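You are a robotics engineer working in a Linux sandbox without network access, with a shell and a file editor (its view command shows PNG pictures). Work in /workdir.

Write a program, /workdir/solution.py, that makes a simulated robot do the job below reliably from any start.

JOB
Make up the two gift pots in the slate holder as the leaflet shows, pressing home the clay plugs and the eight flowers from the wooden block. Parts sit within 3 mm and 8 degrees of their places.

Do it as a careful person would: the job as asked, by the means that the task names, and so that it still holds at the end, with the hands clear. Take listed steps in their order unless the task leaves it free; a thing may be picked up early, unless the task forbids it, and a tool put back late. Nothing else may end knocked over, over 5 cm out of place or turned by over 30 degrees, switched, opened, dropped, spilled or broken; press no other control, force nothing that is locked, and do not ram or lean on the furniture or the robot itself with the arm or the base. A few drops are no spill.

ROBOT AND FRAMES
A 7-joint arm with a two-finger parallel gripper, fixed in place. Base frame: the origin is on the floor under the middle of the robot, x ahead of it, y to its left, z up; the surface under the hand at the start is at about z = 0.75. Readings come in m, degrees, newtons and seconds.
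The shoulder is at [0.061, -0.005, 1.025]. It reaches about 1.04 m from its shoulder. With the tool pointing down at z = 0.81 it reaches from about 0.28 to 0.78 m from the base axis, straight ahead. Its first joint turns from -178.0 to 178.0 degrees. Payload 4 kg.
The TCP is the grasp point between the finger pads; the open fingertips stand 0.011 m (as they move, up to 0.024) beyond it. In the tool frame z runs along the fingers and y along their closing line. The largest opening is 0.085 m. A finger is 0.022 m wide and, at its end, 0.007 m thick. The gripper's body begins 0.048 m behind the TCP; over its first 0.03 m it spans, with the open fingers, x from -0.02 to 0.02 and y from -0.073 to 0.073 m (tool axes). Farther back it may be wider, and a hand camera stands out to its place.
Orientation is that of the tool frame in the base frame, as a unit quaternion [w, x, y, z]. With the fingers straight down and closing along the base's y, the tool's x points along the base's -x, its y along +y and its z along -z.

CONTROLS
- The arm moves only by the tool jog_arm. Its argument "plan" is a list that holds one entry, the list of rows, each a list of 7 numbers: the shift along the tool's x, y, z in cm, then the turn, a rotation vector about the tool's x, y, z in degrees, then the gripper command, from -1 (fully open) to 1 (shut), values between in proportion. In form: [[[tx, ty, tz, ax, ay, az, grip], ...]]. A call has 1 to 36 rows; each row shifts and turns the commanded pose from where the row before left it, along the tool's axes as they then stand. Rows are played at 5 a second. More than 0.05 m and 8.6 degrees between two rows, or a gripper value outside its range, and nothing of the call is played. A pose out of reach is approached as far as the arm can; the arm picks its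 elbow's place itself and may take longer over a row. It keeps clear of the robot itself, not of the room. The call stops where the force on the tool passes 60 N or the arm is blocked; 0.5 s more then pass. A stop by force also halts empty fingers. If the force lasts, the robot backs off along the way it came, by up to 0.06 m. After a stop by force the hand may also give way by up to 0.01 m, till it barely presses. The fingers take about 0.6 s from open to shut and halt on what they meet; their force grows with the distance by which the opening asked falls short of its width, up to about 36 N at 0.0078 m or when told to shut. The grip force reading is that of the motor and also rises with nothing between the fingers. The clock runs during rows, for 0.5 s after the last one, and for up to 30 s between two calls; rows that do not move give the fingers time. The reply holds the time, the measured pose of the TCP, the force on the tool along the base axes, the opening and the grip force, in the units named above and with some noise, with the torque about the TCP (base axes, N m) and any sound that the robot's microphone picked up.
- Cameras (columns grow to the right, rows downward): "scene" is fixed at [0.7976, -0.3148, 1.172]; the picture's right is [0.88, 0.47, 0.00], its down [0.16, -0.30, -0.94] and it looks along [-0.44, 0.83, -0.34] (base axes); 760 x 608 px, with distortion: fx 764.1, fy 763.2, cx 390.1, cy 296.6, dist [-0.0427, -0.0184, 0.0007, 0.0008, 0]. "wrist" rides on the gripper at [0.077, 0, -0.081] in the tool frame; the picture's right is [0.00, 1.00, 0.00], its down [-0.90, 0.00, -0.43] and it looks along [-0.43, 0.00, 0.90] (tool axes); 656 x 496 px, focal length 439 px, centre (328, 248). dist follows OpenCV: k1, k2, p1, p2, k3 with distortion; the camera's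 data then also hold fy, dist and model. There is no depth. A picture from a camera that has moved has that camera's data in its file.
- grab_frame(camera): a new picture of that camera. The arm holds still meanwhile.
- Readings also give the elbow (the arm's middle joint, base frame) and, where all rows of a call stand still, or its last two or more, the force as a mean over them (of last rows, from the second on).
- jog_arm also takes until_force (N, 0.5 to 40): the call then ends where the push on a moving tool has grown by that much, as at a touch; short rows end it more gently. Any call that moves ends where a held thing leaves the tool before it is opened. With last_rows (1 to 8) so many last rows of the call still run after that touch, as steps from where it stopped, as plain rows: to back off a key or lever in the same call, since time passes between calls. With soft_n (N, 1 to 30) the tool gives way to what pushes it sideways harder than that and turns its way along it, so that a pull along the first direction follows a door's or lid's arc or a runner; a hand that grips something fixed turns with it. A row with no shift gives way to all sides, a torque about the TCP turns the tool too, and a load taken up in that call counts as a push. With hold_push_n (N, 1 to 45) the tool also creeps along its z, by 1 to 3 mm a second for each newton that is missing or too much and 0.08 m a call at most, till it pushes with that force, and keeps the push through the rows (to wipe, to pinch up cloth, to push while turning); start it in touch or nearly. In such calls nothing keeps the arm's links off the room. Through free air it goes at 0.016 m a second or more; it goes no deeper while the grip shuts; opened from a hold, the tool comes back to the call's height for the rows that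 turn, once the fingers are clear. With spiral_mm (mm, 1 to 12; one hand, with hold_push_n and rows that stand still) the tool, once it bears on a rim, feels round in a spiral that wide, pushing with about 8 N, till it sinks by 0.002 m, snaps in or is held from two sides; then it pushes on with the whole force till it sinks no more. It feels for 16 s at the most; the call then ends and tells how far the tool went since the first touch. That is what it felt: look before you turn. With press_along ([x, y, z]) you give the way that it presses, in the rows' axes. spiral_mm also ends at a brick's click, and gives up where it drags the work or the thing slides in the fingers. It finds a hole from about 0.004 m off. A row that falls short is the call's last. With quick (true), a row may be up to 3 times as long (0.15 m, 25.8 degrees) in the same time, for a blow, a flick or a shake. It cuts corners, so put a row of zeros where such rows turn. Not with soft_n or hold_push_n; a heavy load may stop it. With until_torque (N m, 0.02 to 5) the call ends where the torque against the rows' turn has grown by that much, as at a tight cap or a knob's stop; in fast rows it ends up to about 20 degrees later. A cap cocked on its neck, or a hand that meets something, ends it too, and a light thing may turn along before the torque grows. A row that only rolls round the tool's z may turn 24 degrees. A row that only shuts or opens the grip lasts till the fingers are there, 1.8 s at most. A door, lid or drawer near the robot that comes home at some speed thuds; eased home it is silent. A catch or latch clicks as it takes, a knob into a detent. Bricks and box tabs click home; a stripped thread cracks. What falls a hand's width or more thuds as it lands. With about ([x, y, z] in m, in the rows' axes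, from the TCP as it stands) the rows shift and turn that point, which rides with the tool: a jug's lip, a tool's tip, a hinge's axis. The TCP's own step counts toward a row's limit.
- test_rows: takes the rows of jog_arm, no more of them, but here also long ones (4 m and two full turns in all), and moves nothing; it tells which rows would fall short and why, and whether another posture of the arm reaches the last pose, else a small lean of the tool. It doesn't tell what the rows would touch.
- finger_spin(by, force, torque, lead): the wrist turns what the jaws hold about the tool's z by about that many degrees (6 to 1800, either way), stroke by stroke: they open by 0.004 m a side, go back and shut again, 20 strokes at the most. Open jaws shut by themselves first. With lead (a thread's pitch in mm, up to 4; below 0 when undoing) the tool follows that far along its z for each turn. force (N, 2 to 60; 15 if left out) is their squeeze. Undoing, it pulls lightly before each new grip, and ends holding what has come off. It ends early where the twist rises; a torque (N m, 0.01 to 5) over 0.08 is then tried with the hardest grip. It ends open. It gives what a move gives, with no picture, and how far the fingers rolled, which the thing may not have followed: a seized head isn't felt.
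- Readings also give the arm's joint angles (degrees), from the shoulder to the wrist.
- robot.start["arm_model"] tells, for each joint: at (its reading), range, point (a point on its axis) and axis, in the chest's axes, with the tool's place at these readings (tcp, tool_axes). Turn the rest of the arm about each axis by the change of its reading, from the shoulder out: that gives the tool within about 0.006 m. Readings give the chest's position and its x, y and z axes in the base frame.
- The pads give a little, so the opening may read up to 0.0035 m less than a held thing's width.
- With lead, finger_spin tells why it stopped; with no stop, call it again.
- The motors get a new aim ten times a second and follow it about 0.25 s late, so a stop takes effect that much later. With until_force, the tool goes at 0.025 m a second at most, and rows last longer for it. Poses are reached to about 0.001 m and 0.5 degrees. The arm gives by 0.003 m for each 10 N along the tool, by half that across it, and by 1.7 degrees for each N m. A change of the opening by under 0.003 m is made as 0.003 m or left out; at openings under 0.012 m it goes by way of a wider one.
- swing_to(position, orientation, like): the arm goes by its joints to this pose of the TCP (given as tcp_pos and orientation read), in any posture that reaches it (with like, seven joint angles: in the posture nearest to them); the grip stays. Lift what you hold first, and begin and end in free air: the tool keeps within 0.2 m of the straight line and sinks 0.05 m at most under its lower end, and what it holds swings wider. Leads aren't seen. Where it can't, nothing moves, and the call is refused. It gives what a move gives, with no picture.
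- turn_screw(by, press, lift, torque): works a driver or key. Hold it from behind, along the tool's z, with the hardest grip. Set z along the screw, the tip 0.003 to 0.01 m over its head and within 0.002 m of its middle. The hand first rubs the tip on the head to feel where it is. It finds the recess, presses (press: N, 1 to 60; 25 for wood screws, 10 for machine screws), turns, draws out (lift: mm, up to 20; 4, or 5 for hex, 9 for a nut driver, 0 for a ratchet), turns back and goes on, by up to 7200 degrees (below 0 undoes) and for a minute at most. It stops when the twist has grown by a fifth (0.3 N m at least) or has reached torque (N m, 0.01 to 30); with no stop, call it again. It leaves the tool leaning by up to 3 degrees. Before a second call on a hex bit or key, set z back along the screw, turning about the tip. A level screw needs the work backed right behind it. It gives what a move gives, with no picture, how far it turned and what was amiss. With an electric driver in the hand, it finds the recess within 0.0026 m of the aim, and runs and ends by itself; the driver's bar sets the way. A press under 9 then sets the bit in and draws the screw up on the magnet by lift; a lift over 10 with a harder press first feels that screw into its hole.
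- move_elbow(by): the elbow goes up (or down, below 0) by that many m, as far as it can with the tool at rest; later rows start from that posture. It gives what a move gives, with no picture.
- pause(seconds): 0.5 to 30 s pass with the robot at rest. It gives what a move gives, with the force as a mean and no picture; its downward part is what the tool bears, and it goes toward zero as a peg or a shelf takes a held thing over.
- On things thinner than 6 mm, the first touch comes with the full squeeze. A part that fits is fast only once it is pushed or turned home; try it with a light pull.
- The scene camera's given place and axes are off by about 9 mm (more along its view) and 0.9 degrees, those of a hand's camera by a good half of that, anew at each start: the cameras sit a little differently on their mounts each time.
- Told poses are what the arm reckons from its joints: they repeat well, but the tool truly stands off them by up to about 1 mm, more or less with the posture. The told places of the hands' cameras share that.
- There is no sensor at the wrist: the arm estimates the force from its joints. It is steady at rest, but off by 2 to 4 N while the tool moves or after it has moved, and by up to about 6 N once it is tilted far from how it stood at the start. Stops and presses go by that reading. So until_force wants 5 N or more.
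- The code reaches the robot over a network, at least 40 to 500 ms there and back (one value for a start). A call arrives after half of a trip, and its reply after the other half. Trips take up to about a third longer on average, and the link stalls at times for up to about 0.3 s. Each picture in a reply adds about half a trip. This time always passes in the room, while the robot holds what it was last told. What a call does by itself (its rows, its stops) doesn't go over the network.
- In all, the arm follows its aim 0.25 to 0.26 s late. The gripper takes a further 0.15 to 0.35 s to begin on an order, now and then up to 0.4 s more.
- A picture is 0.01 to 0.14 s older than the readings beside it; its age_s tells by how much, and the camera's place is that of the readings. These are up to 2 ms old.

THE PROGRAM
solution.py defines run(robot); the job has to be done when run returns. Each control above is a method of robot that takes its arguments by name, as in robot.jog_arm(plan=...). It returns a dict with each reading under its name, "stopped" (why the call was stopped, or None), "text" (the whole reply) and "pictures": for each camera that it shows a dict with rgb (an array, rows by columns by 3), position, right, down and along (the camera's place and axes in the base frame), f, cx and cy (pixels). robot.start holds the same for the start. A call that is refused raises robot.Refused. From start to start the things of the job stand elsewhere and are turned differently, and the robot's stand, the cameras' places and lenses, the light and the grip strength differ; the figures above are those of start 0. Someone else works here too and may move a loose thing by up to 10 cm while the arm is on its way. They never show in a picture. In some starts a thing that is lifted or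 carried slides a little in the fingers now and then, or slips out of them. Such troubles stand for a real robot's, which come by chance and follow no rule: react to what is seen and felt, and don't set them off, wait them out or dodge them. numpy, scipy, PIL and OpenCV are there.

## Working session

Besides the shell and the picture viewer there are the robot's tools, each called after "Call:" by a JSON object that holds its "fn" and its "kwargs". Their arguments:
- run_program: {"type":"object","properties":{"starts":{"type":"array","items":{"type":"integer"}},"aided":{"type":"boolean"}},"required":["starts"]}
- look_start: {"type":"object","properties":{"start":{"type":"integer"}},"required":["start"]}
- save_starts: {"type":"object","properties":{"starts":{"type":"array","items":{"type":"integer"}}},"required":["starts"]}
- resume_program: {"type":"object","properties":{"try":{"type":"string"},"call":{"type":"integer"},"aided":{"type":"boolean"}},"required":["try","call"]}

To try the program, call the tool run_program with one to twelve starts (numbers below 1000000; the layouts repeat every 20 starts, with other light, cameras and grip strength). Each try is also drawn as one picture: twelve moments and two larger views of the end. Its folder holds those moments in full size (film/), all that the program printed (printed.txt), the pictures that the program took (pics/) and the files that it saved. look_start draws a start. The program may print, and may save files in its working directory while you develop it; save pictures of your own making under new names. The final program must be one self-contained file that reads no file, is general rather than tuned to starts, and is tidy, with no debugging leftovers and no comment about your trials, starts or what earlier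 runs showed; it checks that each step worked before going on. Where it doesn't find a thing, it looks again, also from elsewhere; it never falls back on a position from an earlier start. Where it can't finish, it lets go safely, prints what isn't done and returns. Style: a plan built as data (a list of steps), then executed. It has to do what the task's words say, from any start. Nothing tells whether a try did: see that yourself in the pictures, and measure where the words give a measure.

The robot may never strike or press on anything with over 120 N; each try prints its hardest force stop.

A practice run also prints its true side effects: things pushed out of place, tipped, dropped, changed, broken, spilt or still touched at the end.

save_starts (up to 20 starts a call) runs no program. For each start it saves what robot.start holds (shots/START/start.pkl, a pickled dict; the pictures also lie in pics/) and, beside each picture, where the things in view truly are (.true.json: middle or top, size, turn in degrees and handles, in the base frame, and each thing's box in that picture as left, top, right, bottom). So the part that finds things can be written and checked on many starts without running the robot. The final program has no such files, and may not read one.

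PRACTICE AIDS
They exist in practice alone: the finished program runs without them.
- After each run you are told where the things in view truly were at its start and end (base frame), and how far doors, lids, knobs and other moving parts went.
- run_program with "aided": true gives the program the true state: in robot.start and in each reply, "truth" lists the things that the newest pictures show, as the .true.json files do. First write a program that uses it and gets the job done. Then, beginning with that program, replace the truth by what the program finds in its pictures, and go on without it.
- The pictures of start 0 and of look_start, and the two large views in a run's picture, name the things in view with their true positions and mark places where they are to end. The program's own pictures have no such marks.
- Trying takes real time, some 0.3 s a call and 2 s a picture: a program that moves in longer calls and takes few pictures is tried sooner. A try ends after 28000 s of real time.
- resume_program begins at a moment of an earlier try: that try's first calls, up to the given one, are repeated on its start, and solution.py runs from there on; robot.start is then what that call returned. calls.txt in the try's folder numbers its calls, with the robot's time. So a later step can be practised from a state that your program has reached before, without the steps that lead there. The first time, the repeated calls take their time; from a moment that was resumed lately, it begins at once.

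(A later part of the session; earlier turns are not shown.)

```bash
cd /workdir && sed -n 420,860p solution.py
```

```text
def lettering(view, holder):
    """How brightly a line of text stands out on the side of the holder that faces its -y."""
    face = apply(holder, grid(span(0.018, 0.001), [-0.042], np.arange(1, 30) / 1000)).reshape(-1, 29, 3)
    light = np.log(sample(view.rgb, view.project(face)).mean(axis=2) + 4)
    return np.median(light[:, 10:20].max(axis=1) - np.maximum(light[:, :10].min(axis=1), light[:, 20:].min(axis=1)))


def stem_tip(view, head, tip):
    """The pixel where a stem ends that is expected to run from head to tip, or None if no stem shows.

    The stem is a thin line that is greener than what lies on both sides of it.
    """
    log = np.log(blurred(view.rgb, 0.8) + 4)
    green = log @ np.float32([-0.1, 0.8, -1])
    head, tip = view.project(np.array([head, tip]))
    along = unit(tip - head)
    across, steps = along[::-1] * [-1, 1], np.arange(25, 320)
    offsets = grid(span(8, 2), span(0.72, 0.008))
    tracks = head + steps[:, None] * along + (offsets[:, :1] + offsets[:, 1:] * steps)[..., None] * across
    ridge = np.mean([sample(green, tracks + k * across) for k in (-1, 0, 1)], axis=0)
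    ridge -= np.maximum(*[sample(green, tracks + k * across) for k in (-8, 8)])
    level = 0.15
    for _ in range(2):
        sums = np.cumsum(np.clip(ridge, 0, 4 * level) - level, axis=1)
        gain = sums - np.minimum.accumulate(sums[:, :50], axis=1)[:, np.minimum(np.arange(len(steps)), 49)]
        track, end = np.unravel_index(gain.argmax(), gain.shape)
        level = max(0.05, np.median(ridge[track, max(0, end - 15):end + 1]) / 2)
    return tracks[track, end] if gain.max() > 16 * level else None


# ---------------------------------------------------------------- the arm

SHOULDER = np.array([0.06, 0.0, 1.025])
UPPER_ARM, FOREARM, HAND_LENGTH = 0.4208, 0.3143, 0.3095
OPEN = 0.085
HAND_BOXES = [grid(*sides) for sides in (
    [(-0.02, 0.02), (-0.073, 0.073), (-0.1, -0.048)], [(-0.058, 0.04), (-0.04, 0.04), (-0.3, -0.08)],
    [(0.04, 0.1), (-0.025, 0.025), (-0.13, -0.077)], [(0.03, 0.082), (-0.048, 0.048), (-0.17, -0.133)])]


def fingertip(width):
    """How far the fingers reach beyond the TCP at this opening."""
    return np.sqrt(0.057 ** 2 - (width / 2 - 0.0062) ** 2) - 0.0325


def finger_boxes(width):
    w, tip = width / 2, fingertip(width)
    links = [(0.0115, (w, w + 0.008), (tip - 0.039, tip)), (0.009, (w, w + 0.015), (tip - 0.04, tip - 0.017)),
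             (0.016, (w + 0.002, w + 0.022), (-0.055, tip - 0.038)), (0.014, (w, w + 0.036), (-0.06, tip - 0.046))]
    return [grid((-x, x), np.multiply(y, side), z) for x, y, z in links for side in (1, -1)]


def hand_down(heading, tilt=0):
    """Fingers down, the camera looking toward heading; with a tilt it looks more steeply down."""
    return turn("z", heading) @ np.diag([-1.0, 1.0, -1.0]) @ turn("y", tilt)


def holding(point, rotation, width, depth):
    """The tool pose that has this point between the pads, that deep behind the fingertips."""
    return pose(point - rotation[:, 2] * (fingertip(width) - depth), rotation)


def backed(T, distance):
    return T @ pose([0, 0, -distance])


def azimuth(T):
    return bearing(T[:3, 3] - SHOULDER)


def roll_of(T):
    """About the angle of the last joint at this tool pose."""
    return wrap(bearing(T[:3, 1]) + 90 - azimuth(T))


def within_reach(T):
    wrist = apply(T, [0, 0, -HAND_LENGTH]) - SHOULDER
    d = norm(wrist)
    if not (0.28 < d < 0.722 and norm(wrist[:2]) > 0.15 and norm(T[:2, 3]) > 0.2 and abs(roll_of(T)) < 145):
        return False
    bend = np.degrees(np.arccos((d ** 2 + FOREARM ** 2 - UPPER_ARM ** 2) / (2 * d * FOREARM)))
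    return angle(turn(np.cross(UP, wrist), bend) @ wrist, T[:3, 2]) < 110


def drawn_in(T):
    """Pose T, brought level toward the robot as far as it takes to be within reach."""
    inward = unit((SHOULDER - T[:3, 3]) * [1, 1, 0])
    return next(filter(within_reach, (pose(d * inward) @ T for d in np.arange(0, 0.15, 0.01))), T)


def way(start, goal, step):
    """Poses along the straight line to the goal, turning in the sense that the last joint allows."""
    shift = goal[:3, 3] - start[:3, 3]
    swing = roll_of(goal) - roll_of(start) + wrap(azimuth(goal) - azimuth(start))
    lean = Rotation.from_matrix((turn("z", swing) @ start[:3, :3]).T @ goal[:3, :3]).as_rotvec(degrees=True)
    n = int(np.ceil(max(1, norm(shift) / step - 1e-6, (abs(swing) + norm(lean)) / 8)))
    return [pose(start[:3, 3] + s * shift, turn("z", s * swing) @ start[:3, :3] @ turn(lean, s * norm(lean)))
            for s in np.arange(1, n + 1) / n]


def clearance(T, width, obstacles):
    """The least distance between the hand at pose T and the obstacle points; below 0 if they reach into it."""
    q = apply(inverse(T), obstacles[norm(obstacles[:, :2] - T[:2, 3], axis=1) < 0.25])
    boxes = finger_boxes(width) + HAND_BOXES
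    gaps = [apply(T, np.vstack(boxes[2:]))[:, 2].min() - BOARD_TOP]
    for box in boxes:
        out = np.maximum(box.min(axis=0) - q, q - box.max(axis=0))
        gaps.append((norm(np.maximum(out, 0), axis=1) + np.minimum(out.max(axis=1), 0)).min(initial=1))
    return min(gaps)


class Arm:
    """Moves the tool between poses, works the fingers and takes pictures."""

    def __init__(self, robot):
        self.robot, self.grip, self.mount, self.snaps = robot, -1.0, TOLD_MOUNT, 0
        self.read(robot.start)

    def read(self, reply):
        w, x, y, z = reply["orientation"]
        self.at = pose(reply["tcp_pos"], Rotation.from_quat([x, y, z, w]).as_matrix())
        self.reply, self.width = reply, reply["gripper_width"]
        self.push = reply.get("mean force", reply["wrist_force"])[2]
        self.snaps += "snap" in reply["text"] or "click" in reply["text"]

    def row(self, start, goal):
        S = inverse(start) @ goal
        return np.r_[S[:3, 3] * 100, Rotation.from_matrix(S[:3, :3]).as_rotvec(degrees=True), self.grip].tolist()

    def move(self, *goals, step=0.035, **options):
        """Go through the goals. False if the arm was stopped or fell short on the way."""
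        path = [self.at] + [T for a, b in zip((self.at,) + goals, goals) for T in way(a, b, step)]
        path += [] if options else path[-1:] * 2
        for i in range(0, len(path) - 1, 36):
            leg = path[i:i + 37]
            self.read(self.robot.jog_arm(plan=[list(map(self.row, leg, leg[1:]))], **options))
            if self.reply["stopped"] or not alike(self.at, leg[-1], 0.012):
                return False
        return True

    def met_something(self):
        """Whether the last move was stopped, other than by the arm's keeping clear of the robot."""
        return bool(self.reply["stopped"]) and "robot's body" not in self.reply["stopped"]

    def is_twisted(self):
        """Whether the upper arm or the wrist has turned over, which leaves the joints too little room."""
        _, _, upper_arm, _, forearm, wrist, _ = self.reply["joint angles"]
        return abs(upper_arm) > 70 or abs(forearm) > 90 and wrist < 0

    def swing_to(self, goal):
        """Go by the joints to the goal, arriving with the elbow up and the wrist untwisted."""
        x, y, z, w = Rotation.from_matrix(goal[:3, :3]).as_quat().tolist()
        like = [float(azimuth(goal)), 15, 0, 60, 0, 90, float(roll_of(goal))]
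        with suppress(self.robot.Refused):
            self.read(self.robot.swing_to(position=goal[:3, 3].tolist(), orientation=[w, x, y, z], like=like))

    def feel_toward(self, goal, force, step=0.004):
        """Go gently toward the goal, stopping at a touch. Gives the distance that is left."""
        self.move(goal, step=step, until_force=force)
        return norm(self.at[:3, 3] - goal[:3, 3])

    def centre_on(self, goal):
        """The arm comes to rest a little off its aim: correct that along the line on which the fingers close."""
        for _ in range(4):
            off = apply(inverse(self.at), goal[:3, 3])[1]
            if abs(off) < 0.0006:
                break
            self.move(self.at @ pose([0, off, 0]))

    def open_to(self, *widths):
        rows = [[0] * 6 + [float(np.clip(1 - 2 * width / OPEN, -1, 1))] for width in widths]
        self.grip = rows[-1][6]
        self.read(self.robot.jog_arm(plan=[rows + rows[-1:] * 2]))

    def squeeze(self, width, fully):
        """Close in short steps: a flower's head breaks if the fingers come fast or press with their whole force."""
        self.open_to(*(width + 0.0042 - 0.0032 * np.arange(4)), *[0] * fully)

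    def picture(self):
        reply = self.robot.grab_frame(camera="wrist")
        return reply["pictures"]["wrist"]

    def look(self):
        view = View(self.picture(), self.at[:3, 3], self.mount)
        return view.without([apply(view.tool, box) for box in finger_boxes(self.width)])

    def calibrate(self):
        """Find the camera's true mount, turning the hand till the fingers stand out well."""
        picture = self.robot.start["pictures"]["wrist"]
        for _ in range(5):
            self.mount, score = true_mount(picture)
            if score > 0.6:
                return
            self.move(turned(self.at, self.at[:3, 3], turn("z", -np.sign(roll_of(self.at)) * 40)))
            picture = self.picture()
        raise Setback("the camera does not show the fingers")

    def raise_elbow(self):
        if 40 < abs(self.reply["joint angles"][2]) < 90:
            with suppress(self.robot.Refused):
                self.read(self.robot.move_elbow(by=0.2))


# ---------------------------------------------------------------- what lies where

SURE = 0.55  # the score from which a fit is believed


class Bench:
    """What is known of the things on the table, and how to find them in pictures."""

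    def __init__(self):
        self.board, self.grey = None, None
        self.poses = {}  # the holder, the block, pots, plugs, and flowers that have fallen
        self.seated = {}  # pot or plug: side of the holder
        self.rack = {}  # hole of the block: flower
        self.planted = {}  # (plug, hole): flower

    def shape_of(self, part):
        if part is HOLDER:
            return holder_shape(self.seated.values())
        return POTTED if part.shape is PLUG and part in self.seated else part.shape

    def seat(self, part, side):
        """Where the foot of a pot or plug belongs."""
        return apply(self.poses[HOLDER], SOCKETS[side] + (PLUG_SEAT * UP if part.shape is PLUG else 0))

    def skew(self, plug):
        """By how many degrees a seated plug misses having a hole to the front."""
        return wrap(yaw_of(self.poses[plug]) - yaw_of(self.poses[HOLDER]), 120)

    def in_rack(self, hole):
        block = self.poses[BLOCK]
        return at_height(block, BOARD_TOP if block[2, 3] > BOARD_TOP - BOARD.height / 2 else TABLE_TOP) @ pose(RACK[hole])

    def in_plug(self, plug, hole):
        return pose(apply(self.poses[plug], HOLES[hole]) - PLANTED_DEPTH * UP)

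    def standing_flowers(self, without=None):
        return ([(flower, self.in_rack(hole)) for hole, flower in self.rack.items() if hole != without] +
                [(flower, self.in_plug(*place)) for place, flower in self.planted.items() if place != without])

    def has_lost(self, flower):
        return [kind for kind, _ in self.standing_flowers()].count(flower) < FLOWERS[flower]

    def past_flowers(self, view):
        return view.without([apply(T, hull) for flower, T in self.standing_flowers() for hull in flower.shape.hulls])

    def bodies(self, without=None):
        """Points on each thing."""
        things = [(part, T) for part, T in self.poses.items() if part is not without]
        return [apply(T, part.shape.body) for part, T in things + self.standing_flowers(without)]

    def obstacles(self, without=None):
        """Points on the things, and on a funnel round the board beyond which the leaflet and other things stand.

        One part can be left out, and with it whatever it lies on.
        """
        x, y, _ = BOARD.size / 2
        behind = [(s, y + 0.03 + h / 2, h) for s, h in grid(span(0.46, 0.02), np.arange(0, 0.28, 0.02))]
        beside = [(side * (x + 0.08 + h / 2), s, h) for side, s, h in grid((1, -1), span(y, 0.02), np.arange(0, 0.15, 0.02))]
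        points = np.vstack(self.bodies(without) + [apply(self.board, behind + beside)])
        floor = apply(self.poses[without], without.shape.body)[:, 2].min() if without in self.poses else 0
        return points[points[:, 2] > floor + 0.004]

    def ground_under(self, points, bases=(HOLDER, BLOCK)):
        """For each point the height of the table, of the board or of one of the bases, whichever is under it."""
        heights = np.full(len(points), TABLE_TOP)
        for slab, T in [(BOARD, self.board)] + [(base.shape, self.poses[base]) for base in bases if base in self.poses]:
            over = (np.abs(apply(inverse(T), points)) < slab.size / 2 + 0.002)[:, :2].all(axis=1)
            heights[over] = T[2, 3] + slab.height
        return heights

    def highest_between(self, a, b):
        points = np.vstack(self.bodies() + [[[*a[:2], BOARD_TOP + PLUG.height]]])
        near = cdist(points[:, :2], np.linspace(a[:2], b[:2], 20)).min(axis=1) < 0.14
        return points[near, 2].max()

    def spots(self, part):
        """A grid over the board and the table round it, each point at the height at which the part would rest there."""
        points = apply(self.board, grid(span(0.49, 0.005), span(0.24, 0.005), [0]))
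        points[:, 2] = self.ground_under(points, () if isinstance(part.shape, Slab) else (HOLDER, BLOCK))
        if HOLDER in self.poses and isinstance(part.shape, Lathe):
            points = np.vstack([points] + [self.seat(part, side) for side in SOCKETS])
        return points

    def hue(self, rgb):
        """Colours in the terms of a part's colour."""
        log = np.log((rgb + 4) / (self.grey + 4))
        return np.stack([log.mean(axis=-1), log[..., 0] - log[..., 1], log[..., 2] - log[..., 1]], axis=-1)

    def hue_at(self, points, view):
        return self.hue(sample(view.smooth, view.project(points)))

    def coloured(self, points, part, views):
        """For each point the share of the views in which it has the part's colour."""
        shown = np.array([view.shows(view.project(points)) for view in views])
        match = np.array([part.matches(self.hue_at(points, view)) for view in views])
        return (shown & match).sum(axis=0) / np.maximum(shown.sum(axis=0), 1)

    def has_colour(self, part, T, views):
        """The share of the part at pose T that has its colour."""
        if part in FLOWERS:
            return self.coloured(middle(part.shape, T) + disc(0.004, 0.002), part, views).mean()
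        return self.coloured(apply(T, part.shape.height * 0.8 * UP) + disc(0.012, 0.006), part, views).mean()

    def stem_strays(self, flower, T, view):
        """Whether the stem of a held flower, thought to be at pose T, shows to one side of that."""
        leans, stem = span(25, 1), line(0.003 * UP, (flower.waist - 0.022) * UP, 20)[:, :3]
        points = np.array([apply(turned(T, middle(flower.shape, T), turn(view.tool[:3, 0], lean)), stem) for lean in leans])
        mismatch = norm((self.hue_at(points, view) - STEM_COLOUR) / [1, 0.15, 0.4], axis=-1)
        likeness = np.exp(-mismatch ** 2).mean(axis=1)
        return likeness[abs(leans) >= 3].max() > likeness[abs(leans) <= 1].max() + 0.1

    def leaning(self, place, view):
        """The pose of a flower that stands loose in its hole, from where its head shows."""
        flower, T = self.planted[place], self.in_plug(*place)
        view = view.without([apply(S, kind.shape.hulls[0]) for kind, S in self.standing_flowers(place) if kind is flower])
        head, radius = middle(flower.shape, T), flower.shape.radius
        heads, points = head + disc(0.008, 0.0005), head + disc(0.008 + radius, 0.001)
        colour = np.median(self.hue_at(head + disc(0.004, 0.001), view), axis=0)
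        likeness = np.exp(-norm((self.hue_at(points, view) - colour) / [0.7, 0.3, 0.4], axis=1) ** 2)
        fits = (cdist(heads, points) < radius) @ ((likeness - 0.3) * view.shows(view.project(points)))
        return turned(T, T[:3, 3], aligning(UP, heads[fits.argmax()] - T[:3, 3]))

    def find_board(self, views):
        """The board is the plain rectangle. Its y axis is set to point away from the robot."""
        axis, kernel = span(0.7, 0.005), span(0.45, 0.005)
        centre = np.mean([view.camera[:3, 3] for view in views], axis=0) * [1, 1, 0]
        points = centre + grid(axis, axis, [BOARD_TOP])
        rough = np.min([np.where(v.shows(v.project(points)), sample(v.roughness(), v.project(points)), 1) for v in views], axis=0)
        plain = np.float32(rough < np.sort(rough)[int(BOARD.size[:2].prod() / 2 / 0.005 ** 2)]).reshape(len(axis), -1)
        guesses = []
        for yaw in range(0, 180, 3):
            beyond = (np.abs(grid(kernel, kernel, [0]) @ turn("z", yaw)) - BOARD.size / 2)[:, :2].max(axis=1)
            weights = np.float32(beyond < -0.005) - 2 * (np.abs(beyond - 0.01) < 0.015)
            share = cv2.filter2D(plain, -1, weights.reshape(len(kernel), -1))
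            guesses.append((at_height(pose(points[share.argmax()], turn("z", yaw)), TABLE_TOP), share.max()))
        guesses = [best_near(BOARD, T, disc(0.06, 0.004), span(2, 1), views, 2)[0] for T, _ in best(guesses, 4)]
        (T, score), = best([fit(BOARD, T, views, STANDING) for T in guesses], 1)
        if score < 0.3:
            return False
        away = T[:3, 1] @ (T[:3, 3] - SHOULDER) > 0
        self.board = pose([*T[:2, 3], TABLE_TOP], turn("z", yaw_of(T) + (0 if away else 180)))
        top = apply(self.board, grid(span(0.33, 0.01), span(0.15, 0.01), [BOARD.height]))
        self.grey = np.median(np.vstack([sample(v.rgb, v.project(top))[v.shows(v.project(top))] for v in views]), axis=0)
        return True

    def refit_board(self, view):
        self.board = at_height(fit(BOARD, self.board, [view], STANDING, (8, 6, 4, 3, 2))[0], TABLE_TOP)

    def board_edges(self):
        """Points along the foot of the board's edges, each with the direction that leads away from the board."""
        half, edges = BOARD.size / 2, []
        for i, side in ((0, 1), (0, -1), (1, 1), (1, -1)):
            out, along = side * self.board[:3, i], self.board[:3, 1 - i]
            edges += [(self.board[:3, 3] + half[i] * out + s * along, out) for s in span(half[1 - i] - 0.04, 0.03)]
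        return edges

    def find(self, part, views):
        """Search the whole bench for a part, standing or lying."""
        shape, spots, views = self.shape_of(part), self.spots(part), [self.past_flowers(view) for view in views]
        rests = [(np.eye(4), range(0, 180, 5) if isinstance(shape, Slab) else [0])]
        rests += [(shape.resting(part.lies_at), range(0, 360, 12))] if part.lies_at else []
        fits = []
        for rest, spins in rests:
            likely = spots[self.coloured(spots + middle(shape, rest), part, views) > 0.5]
            tiles, guesses = np.floor(likely[:, :2] / 0.1), []
            for tile in np.unique(tiles, axis=0):
                here = likely[(tiles == tile).all(axis=1)]
                centre = here.mean(axis=0)
                guesses.append(best_near(shape, pose(centre) @ rest, here - centre, spins, views, 2.5, coarse=True))
            fits += [self.closer(part, T, views, 0.006) for T, _ in best(guesses, 8)]
            if any(score > 0.7 for _, score in fits):
                break
        return bool(fits) and self.believe(part, *best(fits, 1)[0])

    def flower_signs(self, flower, view):
        """For each pixel how much it is like the middle of this flower's head and like a stem, and whether it counts."""
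        hue, colour = np.float32(self.hue(view.smooth)), np.array(flower.colour[:3])
        pixels = view.f / (view.camera[2, 3] - BOARD_TOP - 0.01)  # to the metre
        radius, reach = flower.shape.radius * pixels, 1.6 * (flower.shape.height - flower.waist) * pixels
        weights = colour * ([1, 1, 1] if flower is COTTON_BOLL else [0.2, 1, 1])
        tint = blurred(hue @ weights / (colour @ weights), 0.2 * radius)
        ring = [np.roll(tint, np.round(point[:2]).astype(int), axis=(0, 1)) for point in circle([0, 0, 0], reach, 12)]
        contrast = np.maximum(blurred(tint, 0.35 * radius) - np.sort(ring, axis=0)[-4], 0)
        head = np.tanh(contrast / 0.35) * blurred(flower.matches(hue), 0.4 * radius)
        kernel = cv2.getStructuringElement(cv2.MORPH_ELLIPSE, (int(0.008 * pixels) | 1,) * 2)
        ridge = cv2.morphologyEx(hue @ np.float32([-0.3, -1, -1]), cv2.MORPH_TOPHAT, kernel)
        stem = blurred(np.minimum(ridge / 0.3, 1), 0.0008 * pixels)
        head *= 0.5 + 0.5 * np.minimum(1.5 * cv2.dilate(stem, kernel, iterations=5), 1)
        return np.dstack([head, stem, np.ones_like(stem)]) * view.clear[..., None]

    def find_flower(self, flower, views, least):
        """Search for a fallen flower, which may lie or lean in any way: heads that two views agree on, then their stems."""
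        signs = [self.flower_signs(flower, self.past_flowers(view)) for view in views]
        length, chance = flower.waist, np.random.default_rng(0)
        along = np.r_[np.linspace(flower.shape.height - length + 0.004, length - 0.002, 14), length + 0.002]

        def seen(points, sign):
            total = sum(sample(image, view.project(points)) for image, view in zip(signs, views))
            return total[..., sign] / np.maximum(total[..., 2], 2)

        def best_of(heads, axes):
            stem = seen(heads[:, None] - axes[:, None] * along[:, None], 1)
            merit = seen(heads, 0) * (0.85 * stem[:, :-2].mean(axis=1) + 0.15 * (stem[:, -2] - stem[:, -1]))
            return heads[merit.argmax()], axes[merit.argmax()], merit.max()

        space = grid(span(0.49, 0.005), span(0.24, 0.005), np.arange(0.005, 0.17, 0.005))
        space = apply(self.board, space[(np.abs(space) < BOARD.size / 2)[:, :2].all(axis=1) | (space[:, 2] < 0.025)])
        space = space[np.argsort(-seen(space, 0))[:20000]]
        fits = []
        while len(space) and len(fits) < 30:
            head, axes = space[0], unit(chance.normal(size=(8000, 3)))
            space, axes = space[norm(space - head, axis=1) > 0.012], axes[axes[:, 2] * length < head[2] - TABLE_TOP + 0.005]
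            head, axis, score = best_of(head + 0 * axes, axes)
            for spread in np.geomspace(0.003, 0.0003, 12):
                at_head, at_tip = chance.normal(0, spread, (2, 500, 3))
                head, axis, score = best_of(head + at_head, unit(axis * length + at_head - at_tip))
            fits.append((pose(head - axis * length, aligning(UP, axis)), score))
        (T, score), = best(fits, 1)
        if score > least:
            self.poses[flower] = T
        return score > least

    def closer(self, part, T, views, reach):
        """The best pose of a part within reach of T, and its score."""
        shape, upright = self.shape_of(part), tilt_of(T) < 20
        if reach:
            spins = [0] if upright and isinstance(shape, Lathe) else span(9, 3)
            T, _ = best_near(shape, T, disc(reach, reach / 6), spins, views, 2, coarse=True)
        T, score = fit(shape, T, views, STANDING if upright else LOOSE, least=0.6 if reach else 0.3)
        if reach and upright and part.shape is PLUG:
            T, _ = best_near(shape, T, disc(0, 1), span(60, 5), views, 1)
            T, score = fit(shape, T, views, STANDING)
        return T, score * (part is HOLDER or part is BLOCK or part in self.seated or self.has_colour(part, T, views) > 0.5)

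    def believe(self, part, T, score):
        """Note a part's pose if its score allows. What sits in the holder moves with it."""
        if score < SURE:
```

```bash
cd /workdir && sed -n 860,1250p solution.py
```

```text
        if score < SURE:
            return False
        if part in (HOLDER, BLOCK) and part in self.poses:
            if abs(wrap(yaw_of(T) - yaw_of(self.poses[part]))) > 90:
                T = T @ pose(rotation=turn("z", 180))
            for other in self.seated if part is HOLDER else ():
                self.poses[other] = T @ inverse(self.poses[HOLDER]) @ self.poses[other]
        self.poses[part] = T
        return True

    def confirm(self, part, view, reach=0.012):
        """Is the part still about where it was? If so its pose is brought up to date."""
        view = self.past_flowers(view)
        T, score = self.closer(part, self.poses[part], [view], 0)
        moved, better = self.closer(part, self.poses[part], [view], reach)
        if better > score + 0.04:
            T, score = moved, better
        return self.believe(part, T, score)

    def is_unmoved(self, part, view):
        T, score = self.closer(part, self.poses[part], [self.past_flowers(view)], 0)
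        return score > 0.66 and alike(T, self.poses[part], 0.003)

    def turn_to_holes(self, plug, view):
        """See how a plug that is full of flowers is turned, by the holes that show past their heads."""
        view = view.without([apply(T, flower.shape.hulls[0]) for flower, T in self.standing_flowers()])
        self.poses[plug], _ = best_near(MOUTHS, self.poses[plug], disc(0, 1), span(30, 0.5), [view], 1)

    def read_rack(self, views):
        """Note which flower stands in which hole of the block. Cotton is much like the board, so all views must show it."""
        self.rack = {}
        for hole in range(len(RACK)):
            (flower, share), = best([(f, self.has_colour(f, self.in_rack(hole), views)) for f in FLOWERS], 1)
            if share > (0.8 if flower is COTTON_BOLL else 0.6):
                self.rack[hole] = flower


def best(scored, n):
    return sorted(scored, key=lambda pair: -pair[1])[:n]


# ---------------------------------------------------------------- the work

HEADINGS = range(0, 360, 15)
SAFE_GAP = 0.012  # the room that the hand likes to have round it
RELEASE = 0.012  # how far the fingers open to let go
CUP_TILTS = {tilt: tilt / 8 for tilt in (0, 12, 20, 28, 36, 44, 52)}  # of the hand on an upright pot or plug, with their costs
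FLOWER_TILTS = {tilt: abs(tilt) / 4 for tilt in (0, 8, 15, -15, -25)}


def likest(options, T):
    """Of (tool pose, cost) pairs, the pose that is turned most like T."""
    return min((S for S, _ in options), key=lambda S: norm(S[:3, :3] - T[:3, :3]))


def can_stand(hold):
    """Whether a part, held like this, can be stood up with the hand clear of the board."""
    return apply(inverse(hold), np.vstack(HAND_BOXES))[:, 2].min() > 0.025


def can_plant(hold):
    """Whether a flower, held like this, has its stem along the fingers or can be swivelled there."""
    return abs(hold[1, 2]) < 0.25 and hold[2, 2] < 0.2


class Worker:
    """Carries out the steps of the plan."""

    def __init__(self, robot):
        self.robot, self.arm, self.bench = robot, Arm(robot), Bench()
        self.held, self.hold = None, None  # the part in the fingers, and its pose in the tool frame
        self.width = 0  # the opening at which they hold it
        self.misses = 0  # how often a fallen flower was grasped at in vain
        self.chance = np.random.default_rng(0)

    # ---- getting about

    def cheapest(self, options, width, without=None, standoff=0.0, sequel=None):
        """Of (tool pose, cost) pairs the cheapest that is within reach and has room for the hand, with its cost.

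        Scant room adds to the cost, and so does what sequel(pose) gives for the move that is to follow.
        """
        obstacles = self.bench.obstacles(without) if self.bench.poses else np.zeros((0, 3))
        priced = [(T, cost + abs(roll_of(T)) / 200 + abs(roll_of(T) - roll_of(self.arm.at)) / 200) for T, cost in options]
        choice, least = None, np.inf
        for T, cost in sorted(priced, key=lambda option: option[1]):
            if cost < least and within_reach(T) and within_reach(raised(T, standoff)):
                gap = min(clearance(T, width, obstacles), SAFE_GAP)
                cost += 2.5 * (SAFE_GAP - gap) / (max(gap, 0) + 0.001) if gap > -0.005 else np.inf
                cost += sequel(T) if sequel and cost < least else 0
                choice, least = (T, cost) if cost < least else (choice, least)
        return choice, least

    def choose(self, options, width, without=None, standoff=0.0, sequel=None):
        choice, _ = self.cheapest(options, width, without, standoff, sequel)
        if choice is None:
            raise Setback("the hand cannot get there")
        return choice

    def travel(self, goal):
        """Up, across and down, with the hand and its load clear of all that stands near the way.

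        An arm that falls short, or has become twisted with its hand empty, swings there by its joints.
        """
        arm = self.arm
        load = [apply(self.hold, self.held.shape.body)] if self.held else []
        points = np.vstack(finger_boxes(arm.width) + HAND_BOXES + load)
        hang = max(-(points @ T[2, :3]).min() for T in (arm.at, goal))
        z = self.bench.highest_between(arm.at[:3, 3], goal[:3, 3]) + hang + 0.02
        start, end = (drawn_in(at_height(T, max(z, T[2, 3]))) for T in (arm.at, goal))
        arm.move(start, start, end, end, end, goal)
        for T in (arm.at, start):
            if arm.met_something() or alike(arm.at, goal, 0.04) and (self.held or not arm.is_twisted()):
                break
            arm.move(drawn_in(at_height(T, max(z + 0.05, T[2, 3]))))
            arm.swing_to(drawn_in(raised(end, 0.05)))
            arm.move(end, end, goal)
        self.check_grip()
        if arm.met_something() or not alike(arm.at, goal, 0.04):
            raise Setback("the arm was stopped on its way")
        if not alike(arm.at, goal, 0.004):
            arm.move(goal)

    def vantage(self, eyes, target):
        """A tool pose that puts the camera at one of the eyes, the first preferred, with the target well in view."""
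        options = []
        for rank, eye in enumerate(eyes):
            for heading in HEADINGS:
                R = hand_down(heading, 25)
                sight = (R @ TOLD_MOUNT[:3, :3]).T @ (target - eye)
                options.append((pose(eye - R @ TOLD_MOUNT[:3, 3], R), rank + 4 * max(0, sight[1] / sight[2] - 0.15)))
        return self.choose(options, OPEN)

    def above(self, spot, height, aside=(0, 0, 0)):
        """A tool pose for looking down on a spot, from as nearly overhead (or this far aside) as the arm can."""
        out = np.r_[spot[:2] - SHOULDER[:2], 0]
        eyes = [unit(out) * r + aside for r in np.linspace(norm(out), 0.5, 6)]
        eyes = [np.r_[(SHOULDER + eye)[:2], BOARD_TOP + height] for eye in eyes if norm(eye) > 0.29]
        return self.vantage(eyes, np.r_[spot[:2], BOARD_TOP])

    def look_from(self, tool):
        self.travel(tool)
        return self.look()

    def look(self):
        """A picture in which the part in the fingers has been checked, and then blanked out."""
        view = self.arm.look()
        self.check_grip()
        if not self.held:
            return view
        if self.held not in FLOWERS:
            self.check_hold(view)
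        return view.without([apply(view.tool @ self.hold, hull) for hull in self.held.shape.hulls])

    def lookouts(self, part):
        """Where to look for a part: where it was last, then places all over the board."""
        last = [self.bench.poses[part][:3, 3]] if part in self.bench.poses else []
        spots = apply(self.bench.board, grid((-0.18, -0.36, 0.05, 0.27), (-0.06, 0.1), [0]))
        return last + sorted(spots, key=lambda spot: norm(spot - last[0]) if last else 0)

    def seek(self, part):
        for spot in self.lookouts(part):
            if self.bench.find(part, [self.look_from(self.above(spot, 0.48 if self.held else 0.4))]):
                return
        raise Setback(f"the {part.name} is not to be seen")

    def look_round(self, spot, height):
        """Three views of a spot, from as many sides."""
        out = unit((spot - SHOULDER) * [1, 1, 0])
        return [self.look_from(self.above(spot, height, turn("z", a) @ out * height / 4)) for a in (70, 180, -70)]

    def locate(self, flower):
        """Look for a fallen flower, first from high up and then closely."""
        bench = self.bench
        self.arm.open_to(OPEN)
        for spot in self.lookouts(flower):
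            if bench.find_flower(flower, self.look_round(spot, 0.42), 0.3):
                spot = apply(bench.poses[flower], 0.7 * flower.waist * UP)
                if bench.find_flower(flower, self.look_round(spot, 0.27 + (spot[2] - BOARD_TOP) / 2), 0.4):
                    return
        raise Setback(f"the {flower.name} is not to be seen")

    def approach(self, part, options, width, standoff, without=None, sequel=None):
        """Look at a part from over the best of the tool poses that options() gives, following it if it has moved.

        Gives that tool pose, brought up to date.
        """
        for _ in range(4):
            goal = self.choose(options(), width, without, standoff, sequel)
            if self.bench.confirm(part, self.look_from(raised(goal, standoff))):
                return likest(options(), goal)
            self.seek(HOLDER if part in self.bench.seated else part)
        raise Setback(f"the {part.name} does not stay in sight")

    # ---- the first look round

    def survey(self):
        """Find the board and all that stands on it. The scene camera points roughly at the work."""
        arm, bench = self.arm, self.bench
        scene = self.robot.start["pictures"]["scene"]
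        eye, along = np.array(scene["position"]), np.array(scene["along"])
        ahead = bearing(eye + along * (0.9 - eye[2]) / along[2] - SHOULDER)
        arm.calibrate()
        arm.move(at_height(arm.at, 1.16))
        views = []
        for offset in (-25, 0, 25, 50, -50):
            tool = self.above(SHOULDER + turn("z", ahead + offset) @ [0.55, 0, 0], 0.55)
            arm.swing_to(tool)
            views.append(self.look_from(tool))
            if len(views) >= 3 and bench.find_board(views):
                break
        else:
            raise Setback("the board is not to be seen")
        parts = (HOLDER, BLOCK, BLUE_POT, GREEN_PLUG, BROWN_PLUG, WHITE_POT)
        for part in [part for part in parts if not bench.find(part, views)]:
            self.seek(part)

    def true_up_camera(self):
        """A thing must seem to be in the same place with the hand turned either way: adjust the camera's mount so."""
        arm, bench = self.arm, self.bench
        part = min((HOLDER, BLOCK), key=lambda part: abs(norm((bench.poses[part][:3, 3] - SHOULDER)[:2]) - 0.45))
        out = (bench.poses[part][:3, 3] - SHOULDER) * [1, 1, 0]
        spot = np.r_[SHOULDER[:2] + unit(out[:2]) * np.clip(norm(out), 0.35, 0.64), 0.96]
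        places, slopes = [], []
        for side in (90, -90):
            view = self.look_from(pose(spot, hand_down(bearing(out) + side)))
            if not bench.confirm(part, view):
                self.seek(part)
                raise Setback(f"the {part.name} has moved")
            places.append(middle(part.shape, bench.poses[part]))
            slopes.append(np.cross(view.tool[:3, :2].T, places[-1] - view.tool[:3, 3]).T[:2])
        error = np.r_[np.degrees(np.linalg.solve(slopes[0] - slopes[1], (places[1] - places[0])[:2])), 0]
        if norm(error) > 2:
            raise Setback(f"the {part.name} has moved")
        arm.mount = pose(rotation=turn(error, norm(error))) @ arm.mount

    def count_flowers(self):
        self.survey_rack()
        if any(self.bench.has_lost(flower) for flower in FLOWERS):
            raise Setback("not all flowers are to be seen")

    def survey_rack(self):
        bench = self.bench
        self.arm.open_to(OPEN)
        for _ in range(3):
            views = self.look_round(bench.poses[BLOCK][:3, 3], 0.4)
            if all(bench.confirm(BLOCK, view) for view in views):
                return bench.read_rack(views)
            self.seek(BLOCK)
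        raise Setback("the flower block does not stay in sight")

    def face_holder(self):
        """The holder's front is the side with the lettering; left and right are as seen from there."""
        bench = self.bench
        for sideways in (0, 0.1, -0.1):
            for _ in range(2):
                holder = bench.poses[HOLDER] = bench.poses[HOLDER] @ pose(rotation=turn("z", 180))
                eyes = apply(holder, [(sideways, -0.042 - slope * h, h) for slope in (0.48, 0.38) for h in (0.4, 0.32, 0.25)])
                view = self.look_from(self.vantage(eyes, holder[:3, 3]))
                if not bench.confirm(HOLDER, view):
                    self.seek(HOLDER)
                elif lettering(view, bench.poses[HOLDER]) > 0.25:
                    return
        raise Setback("the holder's lettering is not to be seen")

    # ---- taking and letting go

    def grasps(self, part, T):
        """Tool poses that take a part at pose T by its waist, with their costs."""
        waist, axis, options = apply(T, part.waist * UP), T[:3, 2], []
        depth = 0.01 if part in FLOWERS else 0.013 if part.shape is POT else 0.005
        if tilt_of(T) < 20:
            tilts = FLOWER_TILTS if part in FLOWERS else CUP_TILTS
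            return [(holding(waist, hand_down(heading, tilt), part.width, depth), cost)
                    for heading in HEADINGS for tilt, cost in tilts.items()]
        for heading, tilt in grid(bearing(axis) + np.array([0, 180]), span(48, 4)):
            grasp = holding(apply(T, 0.046 * UP), hand_down(heading, tilt), part.width, 0.012)
            options.append((grasp, abs(tilt) / 30 + (0 if can_stand(inverse(grasp) @ T) else 15)))
        return options

    def fallen_grasps(self, T, points, width, depth):
        """Tool poses that close across a flower that has fallen to pose T, at one of these points, with their costs."""
        headings, options = bearing(T[:3, 2]) + np.array((0, 180) if tilt_of(T) > 30 else HEADINGS), []
        for point in points:
            for heading, tilt in grid(headings, span(24, 6)):
                grasp = holding(point, hand_down(heading, tilt), width, depth)
                pads = apply(grasp, np.vstack(finger_boxes(width + RELEASE)[:2]))
                lift = max(0, (self.bench.ground_under(pads) - pads[:, 2]).max() - 0.001)
                interim = width == STEM_WIDTH or not can_plant(inverse(grasp) @ T)
                options.append((raised(grasp, lift), abs(tilt) / 4 + 8 * interim + 8000 * max(0, lift - depth / 3)))
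        return options

    def best_fallen_grasp(self, flower, T):
        """The best way to take a flower that has fallen to pose T, by its head or its stem: tool pose, cost and opening."""
        by_head = [middle(flower.shape, T)], flower.width, 0.01
        by_stem = apply(T, flower.shape.stem), STEM_WIDTH, 0.005
        ways = [(*self.cheapest(self.fallen_grasps(T, points, width, depth), width + RELEASE, flower, 0.07), width)
                for points, width, depth in (by_head, by_stem)]
        return min(ways, key=lambda option: option[1])

    def grips(self):
        return abs(self.arm.width - self.width) < min(0.0035, self.width / 2)

    def close_on(self, part, T, grasp, width=None):
        """Go down to the grasp and shut the fingers on the part at pose T."""
        arm, self.width = self.arm, width or part.width
        arm.move(backed(grasp, 0.05))
        if arm.feel_toward(grasp, 8) > 0.005:
            raise Setback(f"something is in the way to the {part.name}")
        arm.centre_on(grasp)
        arm.squeeze(self.width, fully=part not in FLOWERS)
        if not self.grips():
            raise Setback(f"the fingers did not get the {part.name}")
        self.held, self.hold = part, inverse(arm.at) @ T
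        self.hold[1, 3] -= apply(self.hold, part.waist * UP)[1]

    def pick(self, part, sequel):
        """Take a loose part, standing or lying, after a fresh look at it. sequel(hold) prices what is to follow."""
        arm, bench, opening = self.arm, self.bench, min(part.width + 0.022, OPEN)
        arm.open_to(opening)
        grasp = self.approach(part, lambda: self.grasps(part, bench.poses[part]), opening, 0.07, part,
                              lambda grasp: sequel(inverse(grasp) @ bench.poses[part]))
        self.close_on(part, bench.poses[part], grasp)
        del bench.poses[part]
        arm.move(raised(arm.at, 0.02), step=0.01)

    def check_grip(self):
        """If the held part has gone, note where it may have landed."""
        part = self.held
        if part and not self.grips():
            self.bench.poses[part], self.held = pose([*self.arm.at[:2, 3], BOARD_TOP]), None
            raise Setback(f"the {part.name} slipped out of the fingers")

    def check_hold(self, view):
        """See whether a pot or plug has slid in the fingers."""
        shape, T = self.held.shape, view.tool @ self.hold
        slides = grid(span(0.006, 0.001), [0], span(0.012, 0.001)) @ view.tool[:3, :3].T
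        slid, _ = best_near(shape, T, slides, span(12, 3), [view], 3, view.tool[:3, 1], coarse=True)
        (seen, score), = best([fit(shape, T, [view], LOOSE), fit(shape, slid, [view], LOOSE, (10, 6, 4, 3, 2))], 1)
        if score > SURE and (norm(seen[:3, 3] - T[:3, 3]) > 0.0025 or angle(seen[:3, 2], T[:3, 2]) > 2):
            self.hold = inverse(view.tool) @ seen

    def let_go(self):
        """Open the fingers and lift them clear. Gives the pose at which the part was left."""
        arm, T = self.arm, self.arm.at @ self.hold
        arm.open_to(self.width + RELEASE)
        self.held = None
        arm.move(raised(arm.at, 0.07), step=0.02)
        return T

    def set_aside(self):
        """Put the held part on a free spot of the board: upright if the hand can do that, else lying as it is."""
        arm, bench, part = self.arm, self.bench, self.held
        upright = can_stand(self.hold) and part not in FLOWERS

        def over_origin():
            R = (arm.at @ self.hold)[:3, :3]
            R = aligning(R[:, 2], UP) @ R if upright else R
            body = part.shape.body @ R.T
            return pose(-np.r_[body[:, :2].mean(axis=0), body[:, 2].min()], R) @ inverse(self.hold)

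        spots = apply(bench.board, grid(span(0.28, 0.04), span(0.12, 0.03), [BOARD.height]))
        room = cdist(spots[:, :2], np.vstack(bench.bodies())[:, :2]).min(axis=1)
        out = norm((spots - SHOULDER)[:, :2], axis=1)
        costs = 4 * norm(spots - arm.at[:3, 3], axis=1) + 60 * np.maximum(0, 0.08 - room) + 20 * np.maximum(0, out - 0.55)
        turns = [pose(rotation=turn("z", heading)) @ over_origin() for heading in HEADINGS]
        options = [(pose(spot) @ T, cost) for spot, cost in zip(spots[room > 0.045], costs[room > 0.045]) for T in turns]
        self.look_from(raised(self.choose(options, OPEN, standoff=0.08), 0.08))
        goal = pose([*middle(part.shape, arm.at @ self.hold)[:2], BOARD_TOP]) @ over_origin()
        arm.move(raised(goal, 0.065))
        slack = middle(part.shape, goal @ self.hold)[2] - BOARD_TOP - part.shape.radius if part in FLOWERS else 0
        arm.feel_toward(raised(goal, -0.004 - slack), 6)
        bench.poses[part] = self.let_go()

    def press(self, home, snaps, limit):
        """Push toward the tool pose home in small steps, till there is one more snap than these or the force is at its limit."""
        arm = self.arm
        for _ in range(20):
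            if arm.snaps > snaps or arm.push > limit:
                return True
            if arm.at[2, 3] < home[2, 3] - 0.003:
                break
            arm.move(at_height(home, arm.at[2, 3] - 0.0015))
        return False

    def press_from_above(self, plug, top, limit, without):
        """Press with the shut fingers on the point that top() gives. True if what is there went home."""
        arm = self.arm

        def touches():
            return [(holding(top(), hand_down(heading, tilt), 0, 0), tilt / 4) for heading in HEADINGS for tilt in (0, 10, 20)]
```

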